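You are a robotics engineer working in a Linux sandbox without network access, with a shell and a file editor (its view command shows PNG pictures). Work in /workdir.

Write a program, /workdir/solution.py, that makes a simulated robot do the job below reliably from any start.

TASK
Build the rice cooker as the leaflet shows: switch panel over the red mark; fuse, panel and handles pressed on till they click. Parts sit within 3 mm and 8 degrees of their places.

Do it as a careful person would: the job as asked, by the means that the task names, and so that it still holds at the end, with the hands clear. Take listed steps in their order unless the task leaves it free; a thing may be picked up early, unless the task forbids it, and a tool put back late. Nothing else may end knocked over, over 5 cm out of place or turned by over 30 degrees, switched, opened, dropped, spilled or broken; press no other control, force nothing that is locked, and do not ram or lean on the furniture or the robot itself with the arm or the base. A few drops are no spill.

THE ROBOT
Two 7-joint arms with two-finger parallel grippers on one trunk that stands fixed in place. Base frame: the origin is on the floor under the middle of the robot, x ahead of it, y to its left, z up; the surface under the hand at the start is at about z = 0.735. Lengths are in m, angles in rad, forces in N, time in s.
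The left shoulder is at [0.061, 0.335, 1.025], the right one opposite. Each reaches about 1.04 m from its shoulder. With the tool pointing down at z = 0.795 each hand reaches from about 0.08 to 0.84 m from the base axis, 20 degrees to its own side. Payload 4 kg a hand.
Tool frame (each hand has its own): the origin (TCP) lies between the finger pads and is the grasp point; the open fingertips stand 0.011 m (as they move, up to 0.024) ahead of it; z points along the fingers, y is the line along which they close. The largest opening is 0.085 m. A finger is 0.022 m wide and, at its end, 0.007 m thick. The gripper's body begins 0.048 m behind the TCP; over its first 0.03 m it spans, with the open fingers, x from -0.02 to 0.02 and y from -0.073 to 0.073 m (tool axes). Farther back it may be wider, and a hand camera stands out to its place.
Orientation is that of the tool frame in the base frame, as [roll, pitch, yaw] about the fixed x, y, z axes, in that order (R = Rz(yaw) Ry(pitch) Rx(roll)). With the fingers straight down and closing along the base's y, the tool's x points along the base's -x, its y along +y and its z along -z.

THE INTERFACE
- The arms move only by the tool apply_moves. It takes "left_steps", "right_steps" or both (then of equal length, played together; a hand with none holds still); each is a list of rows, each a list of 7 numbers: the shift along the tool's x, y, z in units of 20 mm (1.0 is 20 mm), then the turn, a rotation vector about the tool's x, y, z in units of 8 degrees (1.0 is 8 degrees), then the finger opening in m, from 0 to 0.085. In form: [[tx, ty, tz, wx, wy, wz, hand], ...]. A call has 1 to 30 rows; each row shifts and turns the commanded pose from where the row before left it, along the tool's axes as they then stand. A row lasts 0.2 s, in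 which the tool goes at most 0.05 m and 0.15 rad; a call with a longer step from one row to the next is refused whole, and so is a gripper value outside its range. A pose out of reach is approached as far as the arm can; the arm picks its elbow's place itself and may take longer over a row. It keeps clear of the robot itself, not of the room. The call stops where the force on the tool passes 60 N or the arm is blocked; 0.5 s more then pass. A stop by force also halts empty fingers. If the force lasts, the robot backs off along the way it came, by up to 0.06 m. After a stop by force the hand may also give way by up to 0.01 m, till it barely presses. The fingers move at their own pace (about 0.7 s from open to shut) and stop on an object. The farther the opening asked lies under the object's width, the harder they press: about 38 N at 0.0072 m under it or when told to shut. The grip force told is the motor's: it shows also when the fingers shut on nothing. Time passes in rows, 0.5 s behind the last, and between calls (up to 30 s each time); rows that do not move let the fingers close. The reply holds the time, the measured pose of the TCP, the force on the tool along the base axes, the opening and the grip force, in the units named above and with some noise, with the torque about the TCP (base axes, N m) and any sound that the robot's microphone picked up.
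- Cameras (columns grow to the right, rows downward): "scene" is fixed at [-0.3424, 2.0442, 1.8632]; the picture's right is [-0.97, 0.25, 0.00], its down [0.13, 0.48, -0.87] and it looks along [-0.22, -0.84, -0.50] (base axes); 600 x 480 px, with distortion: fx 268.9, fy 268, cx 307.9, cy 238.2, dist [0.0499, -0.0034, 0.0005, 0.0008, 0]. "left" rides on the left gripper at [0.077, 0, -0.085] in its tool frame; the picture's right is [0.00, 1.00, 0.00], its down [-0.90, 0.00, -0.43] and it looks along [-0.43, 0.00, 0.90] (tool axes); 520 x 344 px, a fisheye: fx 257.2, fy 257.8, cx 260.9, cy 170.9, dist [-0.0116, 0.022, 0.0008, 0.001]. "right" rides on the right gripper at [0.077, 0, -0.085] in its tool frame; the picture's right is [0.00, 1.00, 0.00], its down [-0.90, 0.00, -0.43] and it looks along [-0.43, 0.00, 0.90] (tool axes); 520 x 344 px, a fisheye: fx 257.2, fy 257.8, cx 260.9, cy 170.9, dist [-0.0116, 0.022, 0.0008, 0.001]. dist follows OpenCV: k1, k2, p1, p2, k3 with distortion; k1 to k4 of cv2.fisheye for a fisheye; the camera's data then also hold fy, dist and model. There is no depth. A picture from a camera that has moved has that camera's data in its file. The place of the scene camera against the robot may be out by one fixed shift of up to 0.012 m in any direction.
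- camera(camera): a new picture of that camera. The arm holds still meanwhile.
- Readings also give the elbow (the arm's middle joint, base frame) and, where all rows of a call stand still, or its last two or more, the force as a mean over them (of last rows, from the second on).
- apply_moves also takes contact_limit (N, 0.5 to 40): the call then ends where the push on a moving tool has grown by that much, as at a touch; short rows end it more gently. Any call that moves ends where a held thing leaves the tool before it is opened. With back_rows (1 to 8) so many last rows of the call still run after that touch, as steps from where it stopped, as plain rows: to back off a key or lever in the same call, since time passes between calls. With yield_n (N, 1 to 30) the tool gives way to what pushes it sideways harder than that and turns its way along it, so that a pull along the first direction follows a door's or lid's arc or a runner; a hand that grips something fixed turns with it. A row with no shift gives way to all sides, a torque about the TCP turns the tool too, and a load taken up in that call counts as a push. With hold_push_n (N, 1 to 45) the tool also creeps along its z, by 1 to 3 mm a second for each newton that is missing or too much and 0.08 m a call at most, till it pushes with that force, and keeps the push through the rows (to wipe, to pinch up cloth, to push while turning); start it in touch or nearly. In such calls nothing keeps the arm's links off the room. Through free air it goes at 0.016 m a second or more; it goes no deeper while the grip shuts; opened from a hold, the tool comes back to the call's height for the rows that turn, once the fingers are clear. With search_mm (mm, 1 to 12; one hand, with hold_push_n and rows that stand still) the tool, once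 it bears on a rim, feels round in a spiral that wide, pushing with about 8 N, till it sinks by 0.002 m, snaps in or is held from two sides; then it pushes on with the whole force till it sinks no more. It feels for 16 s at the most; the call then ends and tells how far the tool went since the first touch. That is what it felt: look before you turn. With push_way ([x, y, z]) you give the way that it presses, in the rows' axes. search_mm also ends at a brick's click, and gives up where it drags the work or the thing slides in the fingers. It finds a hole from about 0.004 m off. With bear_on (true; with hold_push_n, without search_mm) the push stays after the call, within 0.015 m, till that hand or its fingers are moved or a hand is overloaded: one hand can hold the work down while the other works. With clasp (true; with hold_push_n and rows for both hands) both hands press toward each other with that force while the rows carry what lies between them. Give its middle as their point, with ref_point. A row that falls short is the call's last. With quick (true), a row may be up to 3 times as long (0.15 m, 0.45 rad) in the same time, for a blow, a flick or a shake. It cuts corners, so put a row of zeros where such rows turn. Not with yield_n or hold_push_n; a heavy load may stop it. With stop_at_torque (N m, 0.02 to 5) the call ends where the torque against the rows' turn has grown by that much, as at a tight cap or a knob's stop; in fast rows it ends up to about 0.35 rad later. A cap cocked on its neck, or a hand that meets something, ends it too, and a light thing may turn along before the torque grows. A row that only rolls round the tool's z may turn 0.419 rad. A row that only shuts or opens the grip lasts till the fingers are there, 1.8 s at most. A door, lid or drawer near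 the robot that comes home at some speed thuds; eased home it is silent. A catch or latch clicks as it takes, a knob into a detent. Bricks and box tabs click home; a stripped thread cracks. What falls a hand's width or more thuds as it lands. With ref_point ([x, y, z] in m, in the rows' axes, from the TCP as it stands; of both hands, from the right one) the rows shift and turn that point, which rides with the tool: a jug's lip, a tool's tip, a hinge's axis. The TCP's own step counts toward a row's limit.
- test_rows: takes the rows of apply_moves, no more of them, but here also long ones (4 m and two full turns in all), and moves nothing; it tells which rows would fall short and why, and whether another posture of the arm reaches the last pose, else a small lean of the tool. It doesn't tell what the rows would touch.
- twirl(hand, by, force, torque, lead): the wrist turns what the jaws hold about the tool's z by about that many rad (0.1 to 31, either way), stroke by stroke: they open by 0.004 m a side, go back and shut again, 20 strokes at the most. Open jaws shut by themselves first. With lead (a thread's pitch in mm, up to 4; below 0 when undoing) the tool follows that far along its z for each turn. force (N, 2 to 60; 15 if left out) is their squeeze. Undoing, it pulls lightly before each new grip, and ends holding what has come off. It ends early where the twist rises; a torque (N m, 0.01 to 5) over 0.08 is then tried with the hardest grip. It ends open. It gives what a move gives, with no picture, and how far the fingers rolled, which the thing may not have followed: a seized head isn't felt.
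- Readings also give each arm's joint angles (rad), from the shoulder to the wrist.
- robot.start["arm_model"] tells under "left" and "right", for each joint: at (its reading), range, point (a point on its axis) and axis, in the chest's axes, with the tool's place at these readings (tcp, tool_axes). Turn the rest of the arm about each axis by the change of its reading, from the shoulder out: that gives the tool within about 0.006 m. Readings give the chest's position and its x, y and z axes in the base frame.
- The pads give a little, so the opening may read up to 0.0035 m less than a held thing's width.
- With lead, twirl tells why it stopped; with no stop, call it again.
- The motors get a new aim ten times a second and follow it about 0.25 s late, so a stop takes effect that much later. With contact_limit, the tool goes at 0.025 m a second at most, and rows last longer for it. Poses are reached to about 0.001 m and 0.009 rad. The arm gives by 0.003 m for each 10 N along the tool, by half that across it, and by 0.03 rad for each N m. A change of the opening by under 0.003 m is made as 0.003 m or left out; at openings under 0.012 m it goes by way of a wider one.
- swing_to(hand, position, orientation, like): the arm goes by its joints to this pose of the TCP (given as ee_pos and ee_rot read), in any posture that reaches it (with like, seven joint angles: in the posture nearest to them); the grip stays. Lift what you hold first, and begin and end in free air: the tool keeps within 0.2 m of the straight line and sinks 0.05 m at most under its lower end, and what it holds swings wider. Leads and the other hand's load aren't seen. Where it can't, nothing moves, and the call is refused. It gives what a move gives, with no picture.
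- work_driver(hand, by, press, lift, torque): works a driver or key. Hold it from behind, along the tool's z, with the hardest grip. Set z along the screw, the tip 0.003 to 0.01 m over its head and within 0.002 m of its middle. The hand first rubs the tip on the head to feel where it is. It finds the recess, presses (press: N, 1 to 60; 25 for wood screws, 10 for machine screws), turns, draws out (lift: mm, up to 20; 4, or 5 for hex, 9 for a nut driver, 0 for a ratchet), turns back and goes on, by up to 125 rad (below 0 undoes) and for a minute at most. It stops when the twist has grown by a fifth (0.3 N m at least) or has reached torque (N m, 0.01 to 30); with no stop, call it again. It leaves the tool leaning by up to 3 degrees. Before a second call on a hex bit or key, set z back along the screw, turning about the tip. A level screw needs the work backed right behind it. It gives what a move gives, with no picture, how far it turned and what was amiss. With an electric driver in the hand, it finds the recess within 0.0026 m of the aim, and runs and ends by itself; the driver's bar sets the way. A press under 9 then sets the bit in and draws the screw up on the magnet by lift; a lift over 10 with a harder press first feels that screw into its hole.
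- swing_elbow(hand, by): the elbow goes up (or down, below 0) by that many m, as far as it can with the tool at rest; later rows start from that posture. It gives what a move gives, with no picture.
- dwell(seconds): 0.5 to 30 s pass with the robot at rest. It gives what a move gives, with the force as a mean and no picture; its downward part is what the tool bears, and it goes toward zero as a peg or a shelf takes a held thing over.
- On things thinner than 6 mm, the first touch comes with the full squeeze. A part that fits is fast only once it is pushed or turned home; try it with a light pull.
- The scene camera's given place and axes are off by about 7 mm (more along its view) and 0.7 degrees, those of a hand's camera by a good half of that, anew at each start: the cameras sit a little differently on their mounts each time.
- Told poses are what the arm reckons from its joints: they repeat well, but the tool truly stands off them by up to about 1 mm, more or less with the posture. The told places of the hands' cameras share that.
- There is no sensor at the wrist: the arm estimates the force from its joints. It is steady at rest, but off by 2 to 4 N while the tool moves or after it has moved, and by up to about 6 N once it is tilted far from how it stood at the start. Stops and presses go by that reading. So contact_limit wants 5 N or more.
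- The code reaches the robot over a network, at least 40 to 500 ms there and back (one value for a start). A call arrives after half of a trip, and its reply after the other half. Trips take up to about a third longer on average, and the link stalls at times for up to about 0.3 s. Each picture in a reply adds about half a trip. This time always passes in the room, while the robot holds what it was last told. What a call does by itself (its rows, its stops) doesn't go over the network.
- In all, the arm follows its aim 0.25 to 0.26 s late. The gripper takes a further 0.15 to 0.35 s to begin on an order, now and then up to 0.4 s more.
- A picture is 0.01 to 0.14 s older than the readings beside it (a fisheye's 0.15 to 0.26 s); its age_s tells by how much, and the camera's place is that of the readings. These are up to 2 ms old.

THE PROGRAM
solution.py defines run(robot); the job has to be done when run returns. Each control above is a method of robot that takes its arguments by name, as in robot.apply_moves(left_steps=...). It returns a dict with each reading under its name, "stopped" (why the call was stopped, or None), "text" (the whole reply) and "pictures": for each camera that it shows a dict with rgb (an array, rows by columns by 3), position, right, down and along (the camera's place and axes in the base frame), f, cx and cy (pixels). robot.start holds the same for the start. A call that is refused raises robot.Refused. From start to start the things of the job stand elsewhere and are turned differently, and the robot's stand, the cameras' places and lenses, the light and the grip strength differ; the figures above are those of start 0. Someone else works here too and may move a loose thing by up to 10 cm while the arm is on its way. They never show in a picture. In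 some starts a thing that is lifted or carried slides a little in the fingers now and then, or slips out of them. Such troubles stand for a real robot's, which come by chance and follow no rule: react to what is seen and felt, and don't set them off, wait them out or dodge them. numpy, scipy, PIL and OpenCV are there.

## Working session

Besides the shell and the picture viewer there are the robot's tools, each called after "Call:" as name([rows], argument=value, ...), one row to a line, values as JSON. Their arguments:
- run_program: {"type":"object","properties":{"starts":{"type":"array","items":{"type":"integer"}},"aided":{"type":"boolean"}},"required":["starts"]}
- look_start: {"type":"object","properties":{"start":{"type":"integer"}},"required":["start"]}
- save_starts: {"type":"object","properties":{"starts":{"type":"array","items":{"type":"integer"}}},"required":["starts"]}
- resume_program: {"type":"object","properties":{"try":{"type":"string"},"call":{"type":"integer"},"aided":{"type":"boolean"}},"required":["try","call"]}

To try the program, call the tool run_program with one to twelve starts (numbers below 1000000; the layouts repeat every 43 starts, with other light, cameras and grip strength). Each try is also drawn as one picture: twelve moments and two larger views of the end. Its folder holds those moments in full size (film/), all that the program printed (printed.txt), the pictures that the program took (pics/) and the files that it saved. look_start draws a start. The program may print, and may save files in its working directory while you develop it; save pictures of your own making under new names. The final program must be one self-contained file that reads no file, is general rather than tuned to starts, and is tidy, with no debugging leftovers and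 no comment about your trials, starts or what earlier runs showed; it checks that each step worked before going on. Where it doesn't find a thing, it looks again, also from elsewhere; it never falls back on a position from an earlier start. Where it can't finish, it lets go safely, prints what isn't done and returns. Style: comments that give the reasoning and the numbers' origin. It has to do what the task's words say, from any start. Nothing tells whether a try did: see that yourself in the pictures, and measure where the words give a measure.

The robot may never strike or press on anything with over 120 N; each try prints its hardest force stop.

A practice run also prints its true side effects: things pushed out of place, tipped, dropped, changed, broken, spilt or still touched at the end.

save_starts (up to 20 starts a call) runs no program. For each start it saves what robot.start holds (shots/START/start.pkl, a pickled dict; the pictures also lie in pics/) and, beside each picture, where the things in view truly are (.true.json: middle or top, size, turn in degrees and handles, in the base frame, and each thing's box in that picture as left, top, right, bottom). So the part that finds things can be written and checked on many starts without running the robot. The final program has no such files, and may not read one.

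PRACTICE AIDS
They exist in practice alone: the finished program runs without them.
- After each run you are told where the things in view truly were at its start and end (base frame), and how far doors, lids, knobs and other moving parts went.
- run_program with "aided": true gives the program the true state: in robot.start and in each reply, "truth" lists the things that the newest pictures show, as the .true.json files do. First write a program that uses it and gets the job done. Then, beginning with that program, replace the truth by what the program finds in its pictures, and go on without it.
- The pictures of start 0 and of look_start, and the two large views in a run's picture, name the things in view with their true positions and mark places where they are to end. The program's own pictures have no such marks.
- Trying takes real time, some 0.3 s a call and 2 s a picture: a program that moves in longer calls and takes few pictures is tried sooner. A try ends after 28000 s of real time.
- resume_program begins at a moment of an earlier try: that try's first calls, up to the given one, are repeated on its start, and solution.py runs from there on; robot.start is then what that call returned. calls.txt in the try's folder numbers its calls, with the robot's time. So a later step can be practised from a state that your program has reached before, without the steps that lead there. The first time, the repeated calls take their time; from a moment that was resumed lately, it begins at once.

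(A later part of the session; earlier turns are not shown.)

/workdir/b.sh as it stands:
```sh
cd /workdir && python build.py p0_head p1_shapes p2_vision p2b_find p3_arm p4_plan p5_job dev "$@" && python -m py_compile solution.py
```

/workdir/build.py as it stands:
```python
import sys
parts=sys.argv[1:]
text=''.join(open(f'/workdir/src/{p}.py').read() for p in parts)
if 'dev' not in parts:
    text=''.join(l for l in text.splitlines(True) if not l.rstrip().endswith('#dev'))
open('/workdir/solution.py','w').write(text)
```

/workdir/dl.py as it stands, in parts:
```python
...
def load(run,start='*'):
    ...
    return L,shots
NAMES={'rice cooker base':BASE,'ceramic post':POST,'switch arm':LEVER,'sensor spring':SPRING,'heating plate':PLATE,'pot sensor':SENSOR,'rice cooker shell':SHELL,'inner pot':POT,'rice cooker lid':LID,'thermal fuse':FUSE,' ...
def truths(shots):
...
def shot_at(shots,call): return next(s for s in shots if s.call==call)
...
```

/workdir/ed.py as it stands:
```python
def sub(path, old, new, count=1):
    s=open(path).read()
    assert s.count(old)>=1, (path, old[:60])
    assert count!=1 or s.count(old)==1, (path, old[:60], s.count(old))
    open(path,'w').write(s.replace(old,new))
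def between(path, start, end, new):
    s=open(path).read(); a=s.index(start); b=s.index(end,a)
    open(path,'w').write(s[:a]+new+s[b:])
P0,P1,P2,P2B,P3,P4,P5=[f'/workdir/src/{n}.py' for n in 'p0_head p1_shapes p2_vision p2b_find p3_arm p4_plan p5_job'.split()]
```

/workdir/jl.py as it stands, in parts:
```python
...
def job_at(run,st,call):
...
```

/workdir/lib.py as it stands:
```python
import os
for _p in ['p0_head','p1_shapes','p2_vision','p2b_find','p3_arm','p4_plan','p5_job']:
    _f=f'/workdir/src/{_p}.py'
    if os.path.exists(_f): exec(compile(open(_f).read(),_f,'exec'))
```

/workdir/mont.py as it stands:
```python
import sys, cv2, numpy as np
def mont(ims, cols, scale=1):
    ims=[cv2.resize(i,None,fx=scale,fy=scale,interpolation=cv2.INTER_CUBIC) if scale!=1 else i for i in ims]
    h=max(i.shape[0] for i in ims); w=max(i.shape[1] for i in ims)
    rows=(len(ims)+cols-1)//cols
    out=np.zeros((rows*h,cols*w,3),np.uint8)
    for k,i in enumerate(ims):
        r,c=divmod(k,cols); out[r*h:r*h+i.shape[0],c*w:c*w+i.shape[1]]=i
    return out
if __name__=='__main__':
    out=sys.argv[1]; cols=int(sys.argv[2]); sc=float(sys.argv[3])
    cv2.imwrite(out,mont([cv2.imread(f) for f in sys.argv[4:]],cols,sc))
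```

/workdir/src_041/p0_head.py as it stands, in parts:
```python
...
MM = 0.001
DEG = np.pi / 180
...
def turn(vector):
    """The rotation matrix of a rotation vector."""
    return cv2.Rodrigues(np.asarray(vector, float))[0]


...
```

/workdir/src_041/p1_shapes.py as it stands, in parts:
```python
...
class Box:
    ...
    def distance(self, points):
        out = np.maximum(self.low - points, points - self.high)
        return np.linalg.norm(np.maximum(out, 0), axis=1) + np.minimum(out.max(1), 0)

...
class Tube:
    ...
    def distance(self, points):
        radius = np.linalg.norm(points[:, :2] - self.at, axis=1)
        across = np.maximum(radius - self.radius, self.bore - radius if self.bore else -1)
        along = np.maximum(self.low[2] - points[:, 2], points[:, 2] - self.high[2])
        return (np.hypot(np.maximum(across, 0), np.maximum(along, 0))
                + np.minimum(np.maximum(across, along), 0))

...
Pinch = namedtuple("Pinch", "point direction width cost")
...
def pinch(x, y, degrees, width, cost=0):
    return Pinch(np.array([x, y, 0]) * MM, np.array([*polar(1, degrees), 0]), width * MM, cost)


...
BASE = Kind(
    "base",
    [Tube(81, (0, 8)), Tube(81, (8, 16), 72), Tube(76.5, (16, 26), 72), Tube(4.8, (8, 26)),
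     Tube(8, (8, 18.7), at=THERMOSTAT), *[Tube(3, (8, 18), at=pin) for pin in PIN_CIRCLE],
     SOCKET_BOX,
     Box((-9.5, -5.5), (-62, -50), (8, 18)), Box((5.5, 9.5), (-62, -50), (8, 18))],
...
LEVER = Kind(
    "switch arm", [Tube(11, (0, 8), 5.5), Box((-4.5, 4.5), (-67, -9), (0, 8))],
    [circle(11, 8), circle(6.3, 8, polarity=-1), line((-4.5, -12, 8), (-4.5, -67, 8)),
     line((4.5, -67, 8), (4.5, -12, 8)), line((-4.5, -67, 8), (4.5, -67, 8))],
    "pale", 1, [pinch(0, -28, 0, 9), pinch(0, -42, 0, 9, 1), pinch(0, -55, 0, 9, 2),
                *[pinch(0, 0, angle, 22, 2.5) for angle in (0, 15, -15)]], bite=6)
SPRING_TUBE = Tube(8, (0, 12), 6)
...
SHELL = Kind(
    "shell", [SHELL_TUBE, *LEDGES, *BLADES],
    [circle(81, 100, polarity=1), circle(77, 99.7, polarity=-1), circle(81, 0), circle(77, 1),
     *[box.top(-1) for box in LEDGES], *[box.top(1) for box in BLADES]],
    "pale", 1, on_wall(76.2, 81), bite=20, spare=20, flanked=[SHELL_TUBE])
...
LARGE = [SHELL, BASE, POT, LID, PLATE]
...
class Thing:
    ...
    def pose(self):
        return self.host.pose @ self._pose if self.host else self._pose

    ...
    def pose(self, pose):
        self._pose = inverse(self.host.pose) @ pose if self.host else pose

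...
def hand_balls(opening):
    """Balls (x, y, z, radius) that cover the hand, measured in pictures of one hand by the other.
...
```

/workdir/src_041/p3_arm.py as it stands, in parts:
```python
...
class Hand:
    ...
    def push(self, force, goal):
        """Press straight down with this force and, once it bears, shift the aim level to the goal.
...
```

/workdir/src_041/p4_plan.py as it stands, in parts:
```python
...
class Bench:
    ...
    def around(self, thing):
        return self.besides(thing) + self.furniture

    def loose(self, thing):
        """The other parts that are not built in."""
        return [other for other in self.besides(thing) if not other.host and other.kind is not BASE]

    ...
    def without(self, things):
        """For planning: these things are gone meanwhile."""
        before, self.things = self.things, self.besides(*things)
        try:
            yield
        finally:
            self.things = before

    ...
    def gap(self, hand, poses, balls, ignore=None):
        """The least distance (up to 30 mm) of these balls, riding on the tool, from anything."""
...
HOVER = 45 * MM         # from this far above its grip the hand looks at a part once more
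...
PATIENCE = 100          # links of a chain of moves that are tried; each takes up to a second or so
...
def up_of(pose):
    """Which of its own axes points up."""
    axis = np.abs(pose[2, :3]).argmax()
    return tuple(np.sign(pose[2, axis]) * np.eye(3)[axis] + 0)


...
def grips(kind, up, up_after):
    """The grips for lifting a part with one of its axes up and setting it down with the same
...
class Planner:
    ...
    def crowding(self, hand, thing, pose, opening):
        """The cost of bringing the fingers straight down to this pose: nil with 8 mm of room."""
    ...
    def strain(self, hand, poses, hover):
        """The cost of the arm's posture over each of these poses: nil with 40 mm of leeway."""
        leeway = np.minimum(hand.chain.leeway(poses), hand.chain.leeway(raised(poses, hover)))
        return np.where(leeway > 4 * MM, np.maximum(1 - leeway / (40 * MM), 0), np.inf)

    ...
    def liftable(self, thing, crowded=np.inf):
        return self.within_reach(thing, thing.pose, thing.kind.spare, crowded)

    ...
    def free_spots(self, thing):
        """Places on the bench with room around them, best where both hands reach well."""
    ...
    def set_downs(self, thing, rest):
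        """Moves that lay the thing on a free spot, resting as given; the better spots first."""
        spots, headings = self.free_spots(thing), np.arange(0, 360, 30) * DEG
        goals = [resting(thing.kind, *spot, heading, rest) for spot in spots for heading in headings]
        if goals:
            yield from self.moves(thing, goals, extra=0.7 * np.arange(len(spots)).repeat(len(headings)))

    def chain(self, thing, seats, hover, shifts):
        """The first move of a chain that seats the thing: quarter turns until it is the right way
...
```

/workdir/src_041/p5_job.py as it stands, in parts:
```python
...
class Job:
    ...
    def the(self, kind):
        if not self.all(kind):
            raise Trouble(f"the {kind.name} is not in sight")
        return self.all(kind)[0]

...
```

View /workdir/runs/042_start269/film.png

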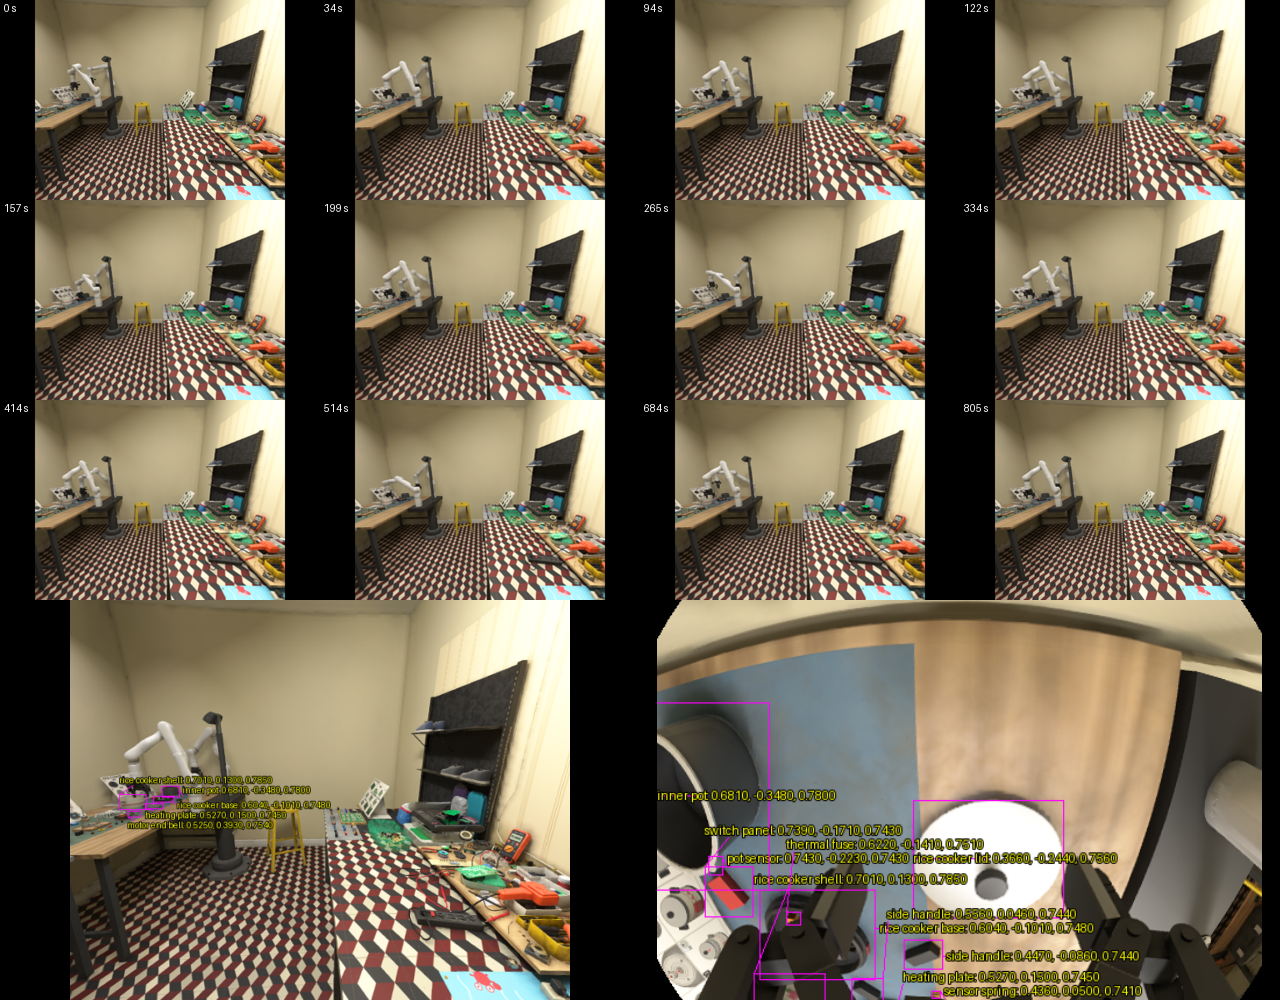

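```bash
cd /workdir && cat show.sh see.py | head -50; python calls.py 42 269 250 268; cat src/p4_plan.py
```

```text
show () 
{ 
    awk -v a=$2 -v b=$3 '{ if (match($0,/\[[0-9]+\]/)) c=substr($0,RSTART+1,RLENGTH-2)+0; if (c>=a && c<=b) print }' runs/$1/dev.txt | grep -v -e '  check  (' -e still -e "stops so far" -e '    mark' | cut -c1-140
}
from dl import *
import sys,functools
@functools.cache
def get(run,st): return load(run,st),notes(run,st)
def scene(run,st,call,tag=None):
    (L,shots),N=get(run,st)
    n=[n for n in N if n[0]==call and (tag is None or n[1]==tag)][-1]
    s=shot_at(shots,call);s.eye=Eye();s.eye.error=n[5];s.eye.gain=n[7]
    return s,Thing(KINDS[n[2]],n[3]),[Thing(KINDS[a],p) for a,p in n[6]],n
def view(s,th,others,size=420,dots=True,gamma=.8):
    e=s.edges_of(th,others)
    allp=s.project(carry(th.pose,th.kind.skin));allp=np.clip(allp,0,[520,344])
    c=(allp.min(0)+allp.max(0))/2;half=max(28,(allp.max(0)-allp.min(0)).max()/2*1.15+6);scale=size/2/half
    M=np.array([[scale,0,size/2-scale*c[0]],[0,scale,size/2-scale*c[1]]])
    im=cv2.warpAffine((255*(s.rgb[...,::-1]/255)**gamma).astype(np.uint8),M,(size,size),flags=cv2.INTER_CUBIC)
    if len(e) and dots:
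        px,nm=s.outline(th.pose,e);off,stg=snap(s.tones(th.kind),px,nm,e[:,6],1.5)
        for p,o,g in zip(px,off,stg):
            col=(0,255,0) if abs(o)<.8 and g>FAINT else (0,0,255) if g<=FAINT else (255,0,255)
            cv2.circle(im,tuple(np.round((M@[*p,1])*16).astype(int)),20,col,-1,cv2.LINE_AA,4)
    return im
if __name__=='__main__':
    ims=[]
    for a in sys.argv[1:]:
        run,st,call,*tag=a.split(':')
        s,th,others,n=scene(int(run),int(st),int(call),*tag)
        im=view(s,th,others);cv2.putText(im,f"{a} {n[8][0]:.2f}",(4,14),0,.5,(0,255,255));ims.append(im)
    cv2.imwrite('v/a.png',mont(ims,4))
250 r 8 sum [  0.2   0.  -45. ]   [ 621.4 -141.9  819.8] F [ 0.  -1.2  0.3] op 18.0 0  
251 r 2 sum [-0. -0.  0.]   [ 621.2 -141.9  819.8] F [-0.1 -1.3  0.7] op 84.7 0  
252 r 2 sum [  0.2  -0.1 -55.3]   [ 621.  -142.2  875.4] F [ 1.6 -1.1 -0.8] op 84.7 0  
253 r 8 sum [230.5 213.2 -29.7]   [ 395.2 -359.5  905.6] F [ 1.  -0.8 -0.4] op 84.7 0  
254 l 12 sum [-437.4  246.9   83.8]   [728.4   0.4 875.7] F [ 0.2  0.4 -0.1] op 34.1 0  
255 camera []
256 l 1 sum [0.2 0.  0.1] lim  [728.5   0.5 875.8] F [ 0.3  0.4 -0.2] op 34.1 0  
257 l 2 sum [16.9  0.1 65.5] lim  [728.6   1.6 807.8] F [1.2 0.7 0.5] op 34.1 0  
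258 l 3 sum [-0.6 -0.4 -0.2]   [728.7   1.7 808.2] F [1.1 0.6 0.7] op 34.1 0  
259 camera []
260 l 4 sum [ 3.5 -0.1 14.6]   [728.3   0.8 793.6] F [-0.1  0.4  0.2] op 34.1 0  
261 l 11 sum [ 7.3 -0.  29.2] lim  [728.2   1.5 762.3] F [ 0.7 -0.3  0.7] op 34.1 0  
262 l 2 sum [0. 0. 0.]   [728.3   1.5 762.8] F [ 0.6 -0.4  0.7] op 21.1 30  
263 l 8 sum [ -5.    0.  -20.3]   [727.9   1.  784.3] F [ 0.4 -0.3 -0.6] op 21.1 30  
264 camera []
265 l 3 sum [-21.7   0.  -87.3]   [727.7   2.1 871.2] F [-0.6  1.1 -0.1] op 13.9 0 stopped in row 3 (left hand): the held t 
266 r 1 sum [0 0 0]   [ 395.7 -359.5  905.8] F [ 0.4 -1.6 -0.9] op 84.7 0  
267 l 8 sum [-10.9  -0.2 -43.7]   [727.7   2.5 916.7] F [-0.2  1.   0.7] op 14.4 0  
268 camera []


# ---------------------------------------------------------------- ways through the room

WIDE_BERTH = 18 * MM    # kept from everything on the way over the bench
ELBOW = 52 * MM         # the arm's radius at its middle joint, rounded up
SPARE = 0.2             # rad that a plan leaves each joint short of its limit
OVER_ALL = 140 * MM     # the tool point's height at which the fingers clear the shell by as much


class Bench:
    """All that is known to stand on and around the bench."""

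    def __init__(self, hands):
        self.hands, self.furniture, self.things = hands, [], []
        self.mat = self.corners = None                    # the mat's pose, and the area to search

    def furnish(self, mat):
        self.mat, self.corners = mat, mat[:2, 3] + np.array([(-0.38, -0.38), (0.25, 0.46)])
        self.furniture = [Thing(WALL, mat), Thing(NEXT_PLACE, mat), Thing(LEAFLET, mat @ LEAFLET_ON_MAT)]

    def besides(self, *things):
        return [thing for thing in self.things if thing not in things]

    def around(self, thing):
        return self.besides(thing) + self.furniture

    def loose(self, thing):
        """The other parts that are not built in."""
        return [other for other in self.besides(thing) if not other.host and other.kind is not BASE]

    @contextmanager
    def without(self, things):
        """For planning: these things are gone meanwhile."""
        before, self.things = self.things, self.besides(*things)
        try:
            yield
        finally:
            self.things = before

    def above(self, x, y, z, heading):
        """A pose of the tool over the mat; from its middle in mm, heading in degrees."""
        return self.mat @ frame(np.array([x, y, z]) * MM, tool_axes(heading * DEG))

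    def home(self, hand):
        """Where a hand waits while the other one works: aside, but far enough out that the
        upper arm does not stand upright, where the shoulder's joints line up."""
        return self.above(-200, 520, 170, -90) if hand.side == "left" else self.above(-225, -250, 170, 90)

    def gap(self, hand, poses, balls, ignore=None):
        """The least distance (up to 30 mm) of these balls, riding on the tool, from anything."""
        poses = np.array(poses)
        points = (balls[:, :3] @ poses[:, :3, :3].transpose(0, 2, 1) + poses[:, None, :3, 3]).reshape(-1, 3)
        radii = np.tile(balls[:, 3], len(poses))
        idle = [Thing(IDLE_HAND, frame(self.home(other)[:3, 3]))
                for other in self.hands if other is not hand]
        least = min(30 * MM, (points[:, 2] - radii).min() - BENCH_Z)
        for thing in self.around(ignore) + idle:
            local = carry(inverse(thing.pose), points)
            near = np.maximum(thing.kind.low - local, local - thing.kind.high).max(1) - radii < least
            if near.any():
                # Parts may stand close to the wall, which is drawn 10 mm too near: it needs less berth.
                gap = (thing.distance(points[near]) - radii[near]).min()
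                least = min(least, 6 * gap if thing.kind is WALL else gap)
        return least

    def follow(self, hand, angles, poses, spare=SPARE, berth=WIDE_BERTH):
        """The joint angles after these poses, or None if a joint or the wall is in the way."""
        if np.linalg.norm(hand.chain.wrist(np.array(poses)), axis=1).max() > STRETCH + 3 * MM:
            return None
        result = hand.chain.follow(angles, poses, spare)
        if result and self.furniture[0].distance(result[1]).min() > ELBOW + berth:
            return result[0]
        return None

    def way(self, hand, start, angles, goal, opening, load=None, hold=None, spare=SPARE, berth=WIDE_BERTH):
        """Legs (up, over, down) as low as is safe, and the joint angles at their end; or None."""
        balls = hand_balls(opening)
        if load:
            balls = np.vstack([balls, np.c_[carry(hold, load.kind.skin), np.zeros(len(load.kind.skin))]])

        def clear(first, last, laps, margin):
            return self.gap(hand, [first] + glide(first, last, laps, 12 * MM), balls, load) >= margin

        def over(pose, level):
            """The pose at that level, drawn into reach and away from the wall."""
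            pose = hand.chain.drawn_in(raised(pose, max(level - pose[2, 3], 0)))
            room = (self.furniture[0].distance(carry(pose, balls[:, :3])) - balls[:, 3]).min()
            return frame(max(4 * MM - room, 0) * self.mat[:3, 1]) @ pose

        def reached(first, last, laps):
            return [hand.chain.drawn_in(pose) for pose in glide(first, last, laps)]

        # The way up and the way down may come as close to things as their ends do.
        tight = min(0.5 * MM, self.gap(hand, [start, goal], balls, load) - 0.5 * MM)
        # A load is carried low, where a slip does least harm. An empty hand goes over the tallest
        # part, since someone may have moved it.
        lowest = min(start[2, 3], goal[2, 3]) if load else BENCH_Z + OVER_ALL
        # From under one of the shell's ledges, the way leads aside before it leads up.
        exits = [frame((*polar(30 * MM, bearing), 0)) @ start for bearing in range(0, 360, 30)]
        roofed = load and not clear(start, raised(start, 60 * MM), 0, tight)
        out = max(exits, key=lambda pose: self.gap(hand, [pose], balls, load)) if roofed else start
        if not clear(start, out, 0, tight):
            return None
        for laps in (0, 1, -1):
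            if self.follow(hand, angles, reached(start, goal, laps), spare, berth) is None:
                continue
            for level in np.arange(lowest, BENCH_Z + 0.36, 15 * MM):
                first, last = over(out, level), over(goal, level)
                if not (clear(first, last, laps, berth) and clear(out, first, 0, tight)
                        and clear(last, goal, 0, tight)):
                    continue
                legs = [glide(start, out), glide(out, first), reached(first, last, laps), glide(last, goal)]
                legs = [leg for leg, before in zip(legs, (start, out, first, last))
                        if not np.allclose(leg[-1], before, atol=1e-4)]
                end = self.follow(hand, angles, sum(legs, [start]), spare, berth)
                if end is not None:
                    return legs, end
        return None


# ---------------------------------------------------------------- choosing hand and grip

ROOMY = 1.5             # the crowding of a hand that has 3.5 mm of room
HOVER = 45 * MM         # from this far above its grip the hand looks at a part once more
BACK = 120 * MM         # from this far behind the fingers come in for a push
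PATIENCE = 100          # links of a chain of moves that are tried; each takes up to a second or so
Grip = namedtuple("Grip", "pose width opening cost")      # pose: the tool's, in the part's frame
Move = namedtuple("Move", "thing hand grip goal")
TURNED = [np.eye(3), ON_SIDE, ON_SIDE.T, ON_SIDE @ ON_SIDE]       # the rests that a part is turned to


def up_of(pose):
    """Which of its own axes points up."""
    axis = np.abs(pose[2, :3]).argmax()
    return tuple(np.sign(pose[2, axis]) * np.eye(3)[axis] + 0)


def levelled(pose):
    """The axes of a part that leans on something, once it lies flat."""
    up = pose[:3, :3] @ up_of(pose)
    return turn(unit(np.cross(up, Z)) * np.arccos(min(up[2], 1))) @ pose[:3, :3]


def level_grips(kind, pinch, up):
    """Fingertip places, tool axes and costs for lifting a part and setting it down as it is.
    The hand leans only about the line along which the fingers close, so the pads stay flat."""
    heights, leans = kind.skin @ up, (0, 7, -7, 14, -14, 21, -21, 28, -28)
    for y, lean in itertools.product((pinch.direction, -pinch.direction), leans):
        z = -np.cos(lean * DEG) * up - np.sin(lean * DEG) * np.cross(y, up)
        # The leaning pad's lower corner goes as deep as the bite allows.
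        lowest = max(heights.max() - kind.bite, heights.min() + 1.5 * MM)
        depth = heights.max() - lowest - PAD * abs(np.sin(lean * DEG))
        if depth > 2.5 * MM:
            # The pad's middle line crosses the pinch half way down the gripped stretch.
            crossing = pinch.point + (heights.max() - depth / 2 - pinch.point @ up) * up
            yield crossing - z * depth / 2 / (z @ up), y, z, pinch.cost + abs(lean) / 20


def tipping_grips(kind, pinch, up, up_after):
    """The same for a quarter turn: the hand leans by about half of it at either end."""
    for y, lean in itertools.product((pinch.direction, -pinch.direction), (35, 40, 45, 50, 55)):
        z = -np.cos(lean * DEG) * up - np.sin(lean * DEG) * up_after
        lowest = [max((kind.skin @ axis).max() - 25 * MM, (kind.skin @ axis).min() + 1.5 * MM)
                  + PAD * abs(np.cross(y, z) @ axis) for axis in (up, up_after)]
        yield np.linalg.solve([up, up_after, y], [*lowest, pinch.point @ y]), y, z, 0


@cache
def grips(kind, up, up_after):
    """The grips for lifting a part with one of its axes up and setting it down with the same
    or the next one up."""
    up, up_after, found = np.array(up), np.array(up_after), []
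    for pinch in kind.pinches:
        slant = max(abs(pinch.direction @ up), abs(pinch.direction @ up_after))
        if pinch.cost and abs((pinch.point - kind.middle) @ up) > 4.5 * MM:
            continue
        if slant < 0.1 and up @ up_after > 0.5:
            options = level_grips(kind, pinch, up)
        elif slant < 0.1 and up @ up_after > -0.5 and not pinch.cost:
            options = tipping_grips(kind, pinch, up, up_after)
        elif kind is POT and up @ Z > 0.5 < up_after @ Z:
            z = unit(np.cross(pinch.direction, np.cross(pinch.direction, Z)))
            options = [(pinch.point, side * pinch.direction, z, 0) for side in (1, -1)]
        else:
            continue
        opening = min(pinch.width + kind.spare, OPEN)
        balls = hand_balls(opening)
        for tip, y, z, cost in options:
            pose = frame(tip - tip_ahead(pinch.width) * z, np.array([np.cross(y, z), y, z]).T)
            if (kind.distance(carry(pose, balls[:, :3])) - balls[:, 3]).min() > 1 * MM:
                found.append(Grip(pose, pinch.width, opening, cost))
    return found


@contextmanager
def supposing(thing, pose):
    """For planning: the thing stands at this pose meanwhile."""
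    before, thing.pose = thing.pose, pose
    try:
        yield
    finally:
        thing.pose = before


class Planner:
    """Chooses the next move of a part: which hand, which grip, and where to."""

    def __init__(self, bench):
        self.bench, self.patience = bench, PATIENCE

    def crowding(self, hand, thing, pose, opening):
        """The cost of bringing the fingers straight down to this pose: nil with 8 mm of room."""
        balls = hand_balls(opening)
        if self.bench.gap(hand, [pose], balls, thing) < 0.5 * MM:
            return np.inf
        descent = [raised(pose, height * MM) for height in (6, 14, 24, 34, 45, 60, 80)]
        gap = self.bench.gap(hand, descent, balls, thing)
        return np.inf if gap < 1.5 * MM else max(8 * MM - gap, 0) / (3 * MM)

    def blindness(self, thing, pose, grip):
        """The cost of a grip over which the camera cannot see a small part at this pose."""
        camera = carry(raised(pose @ grip.pose, HOVER), CAMERA)
        line = carry(pose, thing.kind.middle) - camera
        run = min(other.hit(camera, unit(line)[None])[0] for other in self.bench.besides(thing))
        # The last 12 mm may pass through the pin or the blade that takes the part.
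        return 3 * (thing.kind not in LARGE and run < np.linalg.norm(line) - 12 * MM)

    def strain(self, hand, poses, hover):
        """The cost of the arm's posture over each of these poses: nil with 40 mm of leeway."""
        leeway = np.minimum(hand.chain.leeway(poses), hand.chain.leeway(raised(poses, hover)))
        return np.where(leeway > 4 * MM, np.maximum(1 - leeway / (40 * MM), 0), np.inf)

    def within_reach(self, thing, pose, spare, crowded=np.inf):
        """Whether a hand gets at the thing at this pose, less crowded than that, with the fingers
        so much wider apart than the thing."""
        return any(self.strain(hand, pose @ grip.pose, HOVER) < np.inf
                   and self.crowding(hand, thing, pose @ grip.pose, min(grip.width + spare, OPEN)) < crowded
                   for grip in grips(thing.kind, up_of(pose), up_of(pose)) for hand in self.bench.hands)

    def liftable(self, thing, crowded=np.inf):
        return self.within_reach(thing, thing.pose, thing.kind.spare, crowded)

    def placeable(self, thing, seat):
        """Whether a hand gets at the seat, and no loose part lies under it or right beside it."""
        footprint = carry(seat, thing.kind.skin) * (1, 1, 0) + (BENCH_Z + 7 * MM) * Z
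        return (all(other.distance(footprint).min() > 12 * MM for other in self.bench.loose(thing))
                and self.within_reach(thing, seat, thing.kind.release))

    def visit(self, hand, start, angles, end, hover, *held):
        """The joint angles after going over this pose, down to it and up again; or None."""
        above = raised(end, hover)
        way = self.bench.way(hand, start, angles, above, *held)
        return way and self.bench.follow(hand, way[1], glide(above, end) + glide(end, above))

    def moves(self, thing, goals, hover=HOVER, extra=0):
        """The moves that bring the thing to one of the goals in one grip: the best for each goal,
        the cheapest first. Room and joints are checked only for those that come to the top.
        The goals have the same side up; extra is what each costs of itself."""
        options = grips(thing.kind, up_of(thing.pose), up_of(goals[0]))
        if not options:
            return
        picks = thing.pose @ np.array([grip.pose for grip in options])
        puts = np.array(goals)[:, None] @ np.array([grip.pose for grip in options])
        swings = np.array([apart(thing.pose, goal)[1] for goal in goals])
        queue = []
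        for side, hand in enumerate(self.bench.hands):
            # Turning the part or the hand costs a little, so that of equal moves the plainest wins.
            costs = ((0.2 * swings + extra)[:, None] + self.strain(hand, puts, hover)
                     + [grip.cost + 0.1 * apart(hand.aim, pick)[1] for grip, pick in zip(options, picks)]
                     + self.strain(hand, picks, HOVER))
            queue += [(costs[goal, grip], False, side, goal, grip)
                      for goal, grip in np.argwhere(costs < np.inf)]
        heapq.heapify(queue)

        @cache
        def pick_crowding(hand, grip):
            return self.crowding(hand, thing, picks[grip], options[grip].opening)

        @cache
        def lifted(hand, grip):
            return self.visit(hand, hand.aim, hand.angles, picks[grip], HOVER, options[grip].opening)

        done, failures = set(), 0
        while queue and failures < 40:
            cost, checked, side, goal, grip = heapq.heappop(queue)
            hand, put, width = self.bench.hands[side], puts[goal, grip], options[grip].width
            if goal in done or pick_crowding(hand, grip) == np.inf:
                continue
            if not checked:
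                cost += (pick_crowding(hand, grip) + self.blindness(thing, thing.pose, options[grip])
                         + self.crowding(hand, thing, put, width + thing.kind.release)
                         + self.blindness(thing, goals[goal], options[grip]))
                if cost < np.inf:
                    heapq.heappush(queue, (cost, True, side, goal, grip))
            elif lifted(hand, grip) is not None:
                angles = self.visit(hand, raised(picks[grip], HOVER), lifted(hand, grip), put, hover,
                                    width, thing, inverse(options[grip].pose))
                home = self.bench.home(hand)
                if angles is not None and self.bench.way(hand, raised(put, hover), angles, home, width):
                    done.add(goal)
                    yield Move(thing, hand, options[grip], goals[goal])
                else:
                    failures += 1

    def free_spots(self, thing):
        """Places on the bench with room around them, best where both hands reach well."""
        grid = np.array(list(itertools.product(range(-260, 121, 20), range(-280, 301, 20), [10]))) * MM
        places = carry(self.bench.mat, grid)
        # The hands need 70 mm around the base for their work.
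        room = np.min([np.linalg.norm((places - other.middle)[:, :2], axis=1) - other.kind.high[0]
                       - (70 * MM if other.kind is BASE and thing.kind in LARGE else 0)
                       if other.kind in LARGE else other.distance(places)
                       for other in self.bench.around(thing)], axis=0)
        room -= thing.kind.high[0] if thing.kind in LARGE else thing.kind.reach
        far = np.max([np.linalg.norm(places - hand.chain.shoulder, axis=1)
                      for hand in self.bench.hands], axis=0)
        worth = np.minimum(room, 70 * MM) - 0.15 * far - 0.1 * np.linalg.norm(places - thing.middle, axis=1)
        spots = []
        for index in np.argsort(-worth):
            place = places[index, :2]
            if room[index] > 12 * MM and all(np.linalg.norm(place - spot) > 70 * MM for spot in spots):
                spots.append(place)
        return spots[:8]

    def set_downs(self, thing, rest):
        """Moves that lay the thing on a free spot, resting as given; the better spots first."""
        spots, headings = self.free_spots(thing), np.arange(0, 360, 30) * DEG
        goals = [resting(thing.kind, *spot, heading, rest) for spot in spots for heading in headings]
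        if goals:
            yield from self.moves(thing, goals, extra=0.7 * np.arange(len(spots)).repeat(len(headings)))

    def chain(self, thing, seats, hover, shifts):
        """The first move of a chain that seats the thing: quarter turns until it is the right way
        up, with so many plain shifts among them, and then the move to the seat. Or None."""
        def turns_left(axes):
            return min(1 - np.dot(up_of(axes), up_of(seat)) for seat in seats)

        start = thing.pose
        self.patience -= 1
        if turns_left(start) == 0 and shifts == 0:
            same_side_up = [seat for seat in seats if up_of(seat) == up_of(start)]
            return next(self.moves(thing, same_side_up, hover), None)
        options = [(rest, shifts) for rest in TURNED if turns_left(rest) == turns_left(start) - 1]
        if shifts:
            options.insert(0, (levelled(start), shifts - 1))
        for rest, shifts_left in options:
            for move in itertools.islice(self.set_downs(thing, rest), 14):
                if self.patience <= 0:
                    return None
                with supposing(thing, move.goal):
                    if self.chain(thing, seats, hover, shifts_left):
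                        return move
        return None

    def clearing(self, thing, has_room):
        """A move that takes a loose part away, so that the thing comes to have room; or None."""
        def has_room_without(others):
            with self.bench.without(others):
                return has_room()

        hindrances = self.bench.loose(thing)
        if not has_room_without(hindrances):
            return None
        for other in list(hindrances):
            rest = [hindrance for hindrance in hindrances if hindrance is not other]
            hindrances = rest if has_room_without(rest) else hindrances
        for other in hindrances:
            for move in itertools.islice(self.set_downs(other, levelled(other.pose)), 40):
                with supposing(other, move.goal):
                    if has_room_without([hindrance for hindrance in hindrances if hindrance is not other]):
                        return move
        return None

    def push(self, thing):
        """How shut fingers can push a hemmed-in part to where it is easily lifted: a hand and its
        poses along the bench; or None. The fingers' broad sides and the least lean come first."""
        points, middle = carry(thing.pose, thing.kind.skin), thing.middle
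        leans = [0 * X] + [np.r_[polar(lean * DEG, toward), 0]
                           for lean in (15, 30, 42) for toward in range(0, 360, 45)]
        for length, bearing in itertools.product((50 * MM, 80 * MM, 110 * MM), range(0, 360, 20)):
            way = np.r_[polar(1, bearing), 0]
            track = np.vstack([points + share * length * way for share in np.arange(1, 11) / 10])
            if min(other.distance(track).min() for other in self.bench.around(thing)) < 0:
                continue
            with supposing(thing, frame(length * way) @ thing.pose):
                if not self.liftable(thing, ROOMY):
                    continue
            behind = middle - (((middle - points) @ way).max() + PAD + 4 * MM) * way
            for lean, twist, hand in itertools.product(leans, (90, -90, 0, 180), self.bench.hands):
                axes = tool_axes((bearing + twist) * DEG, lean)
                tip = np.r_[behind[:2], BENCH_Z + 3 * MM + PAD * np.sin(np.linalg.norm(lean))]
                first = frame(tip - tip_ahead(0) * axes[:, 2], axes)
                poses = [first] + glide(first, frame((length + 8 * MM) * way) @ first, pace=10 * MM)
                # The fingers come and go along their own length, which takes them under a ledge.
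                swept = np.array([[pose @ frame(-share * BACK * Z) for share in np.linspace(0, 1, 9)]
                                  for pose in poses])
                if (hand.chain.leeway(swept).min() > 4 * MM
                        and self.bench.gap(hand, swept[0], hand_balls(0)) > MM
                        and self.bench.gap(hand, np.vstack(swept), hand_balls(0), thing) > MM
                        and self.visit(hand, hand.aim, hand.angles, swept[0, -1], MM, 0) is not None):
                    return hand, poses
        return None

    def next_move(self, thing, seats, hover):
        """Room is made first: at the seat, and where the thing lies."""
        for has_room in (lambda: self.placeable(thing, seats[0]), lambda: self.liftable(thing)):
            if not has_room():
                return self.clearing(thing, has_room)
        for shifts in range(3):
            self.patience = PATIENCE
            move = self.chain(thing, seats, hover, shifts)
            if move:
                return move
        return self.clearing(thing, lambda: self.liftable(thing, ROOMY))
```

```bash
cd /workdir && ls runs/042_start269/pics | wc -l && cat > t90.py <<'EOF'
from dl import *
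L,shots=load(42,269)
ims=[]
for c in (1,255,259,264,268,275):
    try:
        s=shot_at(shots,c)
    except Exception as e:
        print(c,e); continue
    im=cv2.resize(s.rgb[...,::-1].astype(np.uint8),None,fx=1.25,fy=1.25); cv2.putText(im,str(c),(4,20),0,.7,(0,255,255),2); ims.append(im)
cv2.imwrite('v/a.png',mont(ims,2))
for i in (259,264,268,289,391):
    for t in L[i][2].get('truth') or []:
        if t['name'] in('switch arm','rice cooker shell'): print(i,t['name'],t['centre'],t['yaw'],t['tilt'])
EOF
python t90.py
```

```text
248
1 
275 
259 switch arm [0.745, -0.028, 0.739] 33.0 0
259 rice cooker shell [0.701, 0.13, 0.785] -90.0 0
264 switch arm [0.746, -0.028, 0.76] 34.0 0
264 rice cooker shell [0.701, 0.13, 0.785] -90.0 0
268 switch arm [0.757, 0.029, 0.743] -137.0 90
268 rice cooker shell [0.701, 0.13, 0.785] -90.0 0
289 switch arm [0.757, 0.029, 0.743] -137.0 90
289 rice cooker shell [0.701, 0.13, 0.785] -90.0 0
391 switch arm [0.757, 0.029, 0.743] -137.0 90
391 rice cooker shell [0.701, 0.13, 0.785] -90.0 0
```

View /workdir/v/a.png

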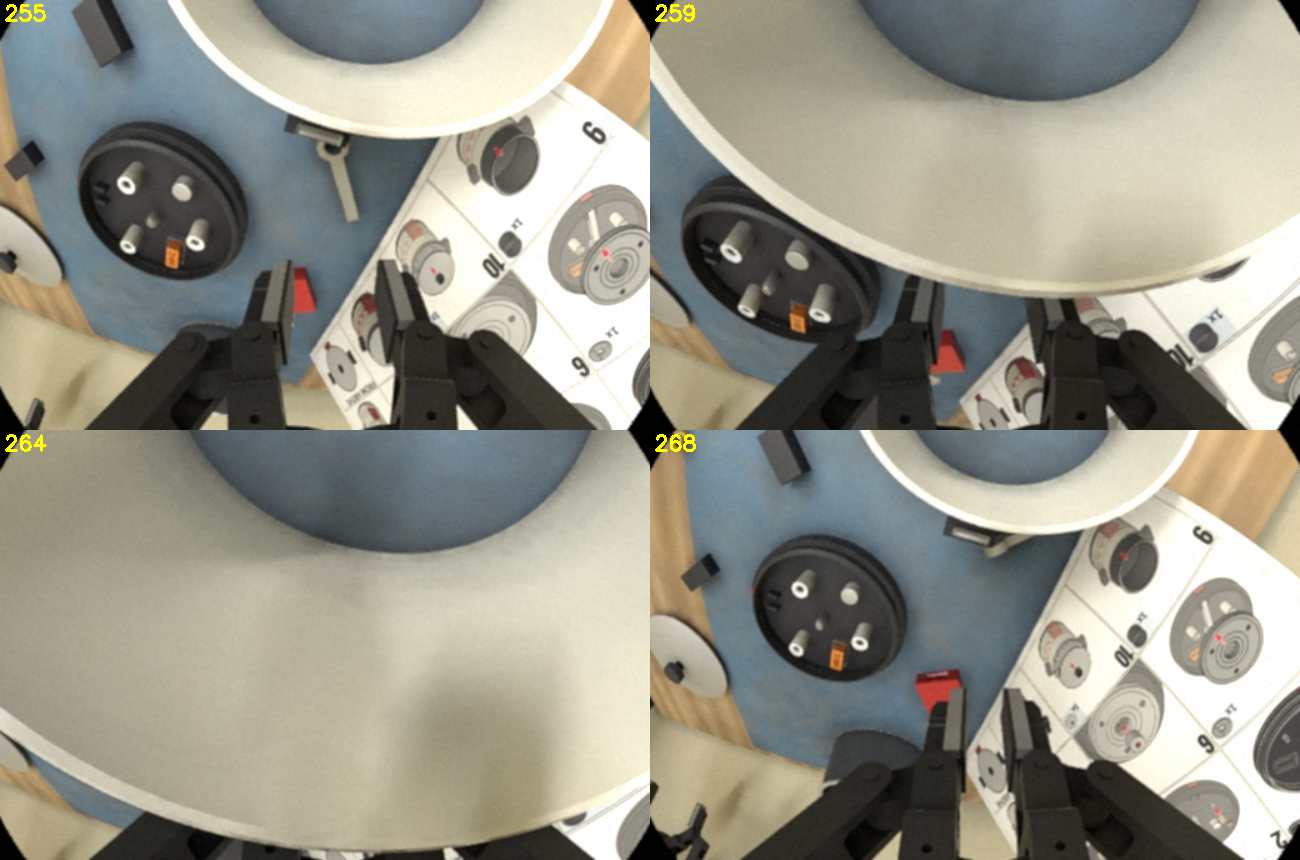

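```bash
cd /workdir && cat > e28.py <<'EOF'
from ed import *
sub(P1, '''                *[pinch(0, 0, angle, 22, 2.5) for angle in (0, 15, -15)]], bite=6)''',
 '''                *[pinch(0, 0, angle, 22, 2.5) for angle in (0, 15, -15)],
                Pinch(4 * MM * Z, Z, 8 * MM, 0)], bite=6)''')
sub(P4, '''        for shifts in range(3):
            self.patience = PATIENCE
''', '''        if thing.kind is LEVER and up_of(thing.pose)[0]:
            # No grip turns the switch arm off its edge; but it topples once it leans by over 20 degrees.
            return next(self.set_downs(thing, turn(-58 * DEG * up_of(thing.pose)[0] * Y)), None)
        for shifts in range(3):
            self.patience = PATIENCE
''')
EOF
python e28.py && python - <<'EOF'
import pickle
S=pickle.load(open('/workdir/runs/042_start269/snaps.pkl','rb')); print(sorted(S))
EOF
echo '("042_start269", 289)' > resume.txt && sh b.sh x
```

```text
[24, 49, 74, 99, 136, 167, 198, 251, 289, 309, 329, 350, 370, 391]
```

Call:
resume_program(try="042_start269", call=289, aided=true)

```text
start 269: the program ran to its end; ended at 851 s after 125 calls; force stops 0; side effects: none; picture: runs/043_start269/film.png
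truly, at the start (base frame, m): rice cooker base middle [0.604, -0.101, 0.748], turned -96.0 degrees; ceramic post middle [0.459, -0.013, 0.746], turned -115.0 degrees; ceramic post middle [0.359, -0.005, 0.746], turned 171.0 degrees; ceramic post middle [0.341, 0.048, 0.746], turned 10.0 degrees; switch arm middle [0.745, -0.028, 0.739], turned 33.0 degrees; sensor spring middle [0.436, 0.05, 0.741], turned 142.0 degrees; heating plate middle [0.527, 0.15, 0.745], turned -92.0 degrees; pot sensor middle [0.743, -0.223, 0.743], turned -6.0 degrees; rice cooker shell middle [0.701, 0.13, 0.785], turned -90.0 degrees; inner pot middle [0.681, -0.348, 0.78], turned -81.0 degrees; rice cooker lid middle [0.366, -0.244, 0.756], turned -75.0 degrees; thermal fuse middle [0.735, -0.103, 0.741], turned 80.0 degrees; switch panel middle [0.739, -0.171, 0.743], turned 28.0 degrees; side handle middle [0.447, -0.086, 0.744], turned -55.0 degrees; side handle middle [0.556, 0.046, 0.744], turned 35.0 degrees; steel thumb nut middle [0.535, 0.313, 0.741], turned -90.0 degrees
truly, at the end (base frame, m): rice cooker base middle [0.604, -0.101, 0.748], turned -96.0 degrees; ceramic post middle [0.646, -0.105, 0.754], turned -122.0 degrees; ceramic post middle [0.587, -0.062, 0.754], turned 165.0 degrees; ceramic post middle [0.579, -0.135, 0.754], turned 5.0 degrees; switch arm middle [0.757, 0.029, 0.743], turned -137.0 degrees; sensor spring middle [0.436, 0.05, 0.741], turned 142.0 degrees; heating plate middle [0.527, 0.15, 0.745], turned -92.0 degrees; pot sensor middle [0.743, -0.223, 0.743], turned -6.0 degrees; rice cooker shell middle [0.701, 0.13, 0.785], turned -90.0 degrees; inner pot middle [0.681, -0.348, 0.78], turned -81.0 degrees; rice cooker lid middle [0.366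, -0.244, 0.756], turned -75.0 degrees; thermal fuse middle [0.622, -0.141, 0.751], turned 84.0 degrees; switch panel middle [0.739, -0.171, 0.743], turned 28.0 degrees; side handle middle [0.447, -0.086, 0.744], turned -55.0 degrees; side handle middle [0.556, 0.046, 0.744], turned 35.0 degrees; motor end bell middle [0.525, 0.393, 0.754], turned 0.0 degrees
end 414 851 left 1
```

```bash
cd /workdir && grep -v "still" runs/043_start269/dev.txt | cut -c1-160 | head -20; cat jl.py; cat > t91.py <<'EOF'
from jl import *
job,steps=job_at("042_start269",289)
th=job.the(LEVER); print(np.round(th.pose,3), up_of(th.pose))
G=grips(LEVER,up_of(th.pose),up_of(th.pose)); print(len(G))
P=job.planner
for g in G:
    for h in job.hands:
        p=th.pose@g.pose
        print(h.side, np.round(p[:3,3]*1000), np.round(p[:3,2],2), P.strain(h,p,HOVER), P.crowding(h,th,p,g.opening), round(job.bench.gap(h,[p],hand_balls(g.opening),th)*1000,1))
print(P.liftable(th))
with job.bench.without(job.bench.loose(th)): print(P.liftable(th))
EOF
python t91.py
```

```text
no grip could bring the switch arm to its seat; looking again
no grip could bring the switch arm to its seat; looking again
no grip could bring the switch arm to its seat; looking again
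no grip could bring the switch arm to its seat; looking again
no grip could bring the switch arm to its seat; looking again
no grip could bring the switch arm to its seat; looking again
no grip could bring the switch arm to its seat; looking again
from dl import *
class Fake:
    def __init__(s,start): s.start=start
def job_at(run,st,call):
    d=glob.glob(f'/workdir/runs/{run:03d}_start{st}')[0]
    S=pickle.load(open(d+'/snaps.pkl','rb'));L,shots=load(run,st)
    ks=[k for k in S if k<=call];snap=S[max(ks) if ks else min(S)]
    job=Job(Fake(snap['start']));job.bench.furnish(snap['mat']);job.rounds=snap['rounds']
    job.bench.things[:]=[Thing(KINDS[t[0]],t[1]) for t in snap['things']]
    for kind in (BASE,SHELL,None):
        for thing,(_,pose,host,step,known) in zip(job.bench.things,snap['things']):
            if kind in (None,thing.kind):
                thing.host=None if host is None else job.bench.things[host]
                thing.pose,thing.step,thing.faces_known=pose,None if step is None else STEPS[step],known
    r=next(r for n,k,r in L[call::-1] if 'left_ee_pos' in r and 'left_joint angles' in r)
    for h,v in zip(job.hands,snap['hands']):
        h.eye.error,h.eye.gain=v[2],v[3];h.read({'stopped':None,**r});h.aim=h.pose
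    for s in shots: s.eye=job.left.eye if s.side=='left' else job.right.eye
    return job,L,shotsTraceback (most recent call last):
  File "/workdir/t91.py", line 2, in <module>
    job,steps=job_at("042_start269",289)
              ~~~~~~^^^^^^^^^^^^^^^^^^^^
TypeError: job_at() missing 1 required positional argument: 'call'
```

```bash
cd /workdir && head -12 dl.py; sed -i 's/job,steps=job_at("042_start269",289)/job,L,shots=job_at(42,269,289)/' t91.py && python t91.py
```

```text
from lib import *
import pickle,glob,time
from mont import mont
np.set_printoptions(precision=4,suppress=True,linewidth=200)
def load(run,start='*'):
    d=glob.glob(f'/workdir/runs/{run:03d}_start{start}')[0]
    L=pickle.load(open(d+'/log.pkl','rb'))
    eyes={'left':Eye(),'right':Eye()};shots=[];last=None
    for i,(n,k,r) in enumerate(L):
        if 'left_opening' in r: last=r
        for h in('left','right'):
            if h in r.get('pictures',{}):
[[-0.071 -0.726  0.684  0.73 ]
 [ 0.152 -0.685 -0.712  0.018]
 [ 0.986  0.053  0.159  0.745]
 [ 0.     0.     0.     1.   ]] (np.float64(1.0), np.float64(0.0), np.float64(0.0))
10
left [730.  20. 774.] [ 0.07 -0.15 -0.99] 0.5850262668322994 inf -14.1
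right [730.  20. 774.] [ 0.07 -0.15 -0.99] inf inf -14.1
left [728.  18. 775.] [ 0.16 -0.07 -0.98] 0.20745189658015106 inf -15.0
right [728.  18. 775.] [ 0.16 -0.07 -0.98] inf inf -15.0
left [732.  22. 775.] [-0.02 -0.23 -0.97] inf inf -15.4
right [732.  22. 775.] [-0.02 -0.23 -0.97] inf inf -15.4
left [726.  17. 776.] [ 0.24  0.02 -0.97] 0.0 inf -15.4
right [726.  17. 776.] [ 0.24  0.02 -0.97] 0.18947385923221616 inf -15.4
left [734.  24. 776.] [-0.11 -0.31 -0.94] inf inf -14.2
right [734.  24. 776.] [-0.11 -0.31 -0.94] inf inf -14.2
left [730.  20. 774.] [ 0.07 -0.15 -0.99] 0.5850262668322994 inf -14.1
right [730.  20. 774.] [ 0.07 -0.15 -0.99] inf inf -14.1
left [732.  22. 775.] [-0.02 -0.23 -0.97] inf inf -15.4
right [732.  22. 775.] [-0.02 -0.23 -0.97] inf inf -15.4
left [728.  18. 775.] [ 0.16 -0.07 -0.98] 0.20745189658015106 inf -15.0
right [728.  18. 775.] [ 0.16 -0.07 -0.98] inf inf -15.0
left [734.  24. 776.] [-0.11 -0.31 -0.94] inf inf -14.2
right [734.  24. 776.] [-0.11 -0.31 -0.94] inf inf -14.2
left [726.  17. 776.] [ 0.24  0.02 -0.97] 0.0 inf -15.4
right [726.  17. 776.] [ 0.24  0.02 -0.97] 0.18947385923221616 inf -15.4
False
True
```

```bash
cd /workdir && cat > t91.py <<'EOF'
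from jl import *
job,L,shots=job_at(42,269,289)
th=job.the(LEVER); P=job.planner
for o in job.bench.loose(th):
    with job.bench.without([o]): print(o.kind.name, np.round(o.middle*1000), P.liftable(th))
sh=job.the(SHELL)
print(np.round(job.bench.mat[:3,3]*1000), P.free_spots(sh))
t=time.time();print(next(P.set_downs(sh,np.eye(3)),None),time.time()-t)
t=time.time();print(P.push(th),time.time()-t)
EOF
python t91.py
```

```text
shell [710. 130. 785.] True
inner pot [ 680. -347.  780.] False
lid [ 367. -244.  756.] False
heating plate [527. 149. 744.] False
switch panel [ 739. -171.  743.] False
side handle [448. -86. 743.] False
side handle [557.  45. 743.] False
pot sensor [ 743. -223.  743.] False
sensor spring [436.  49. 741.] False
[ 620. -110.  735.] []
None 0.0014901161193847656
None 2.482067108154297
```

```bash
cd /workdir && cat > e29.py <<'EOF'
from ed import *
between(P4, '''        # The hands need 70 mm around the base for their work.''', '''        spots = []
''', '''        size = thing.kind.high[0] if thing.kind in LARGE else thing.kind.reach
        rooms = {other: np.linalg.norm((places - other.middle)[:, :2], axis=1) - other.kind.high[0] - size
                 if other.kind in LARGE else other.distance(places) - size
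                 for other in self.bench.around(thing)}
        room = np.min(list(rooms.values()), axis=0)
        # The hands want 70 mm around the base for their work.
        ease = np.min([left - 70 * MM * (other.kind is BASE and thing.kind in LARGE)
                       for other, left in rooms.items()], axis=0)
        far = np.max([np.linalg.norm(places - hand.chain.shoulder, axis=1)
                      for hand in self.bench.hands], axis=0)
        worth = np.minimum(ease, 70 * MM) - 0.15 * far - 0.1 * np.linalg.norm(places - thing.middle, axis=1)
''')
EOF
python e29.py && sh b.sh x && cat lib.py | head -20 && python t91.py
```

```text
import os
for _p in ['p0_head','p1_shapes','p2_vision','p2b_find','p3_arm','p4_plan','p5_job']:
    _f=f'/workdir/src/{_p}.py'
    if os.path.exists(_f): exec(compile(open(_f).read(),_f,'exec'))
shell [710. 130. 785.] True
inner pot [ 680. -347.  780.] False
lid [ 367. -244.  756.] False
heating plate [527. 149. 744.] False
switch panel [ 739. -171.  743.] False
side handle [448. -86. 743.] False
side handle [557.  45. 743.] False
pot sensor [ 743. -223.  743.] False
sensor spring [436.  49. 741.] False
[ 620. -110.  735.] []
None 0.0013620853424072266
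None 2.282471179962158
```

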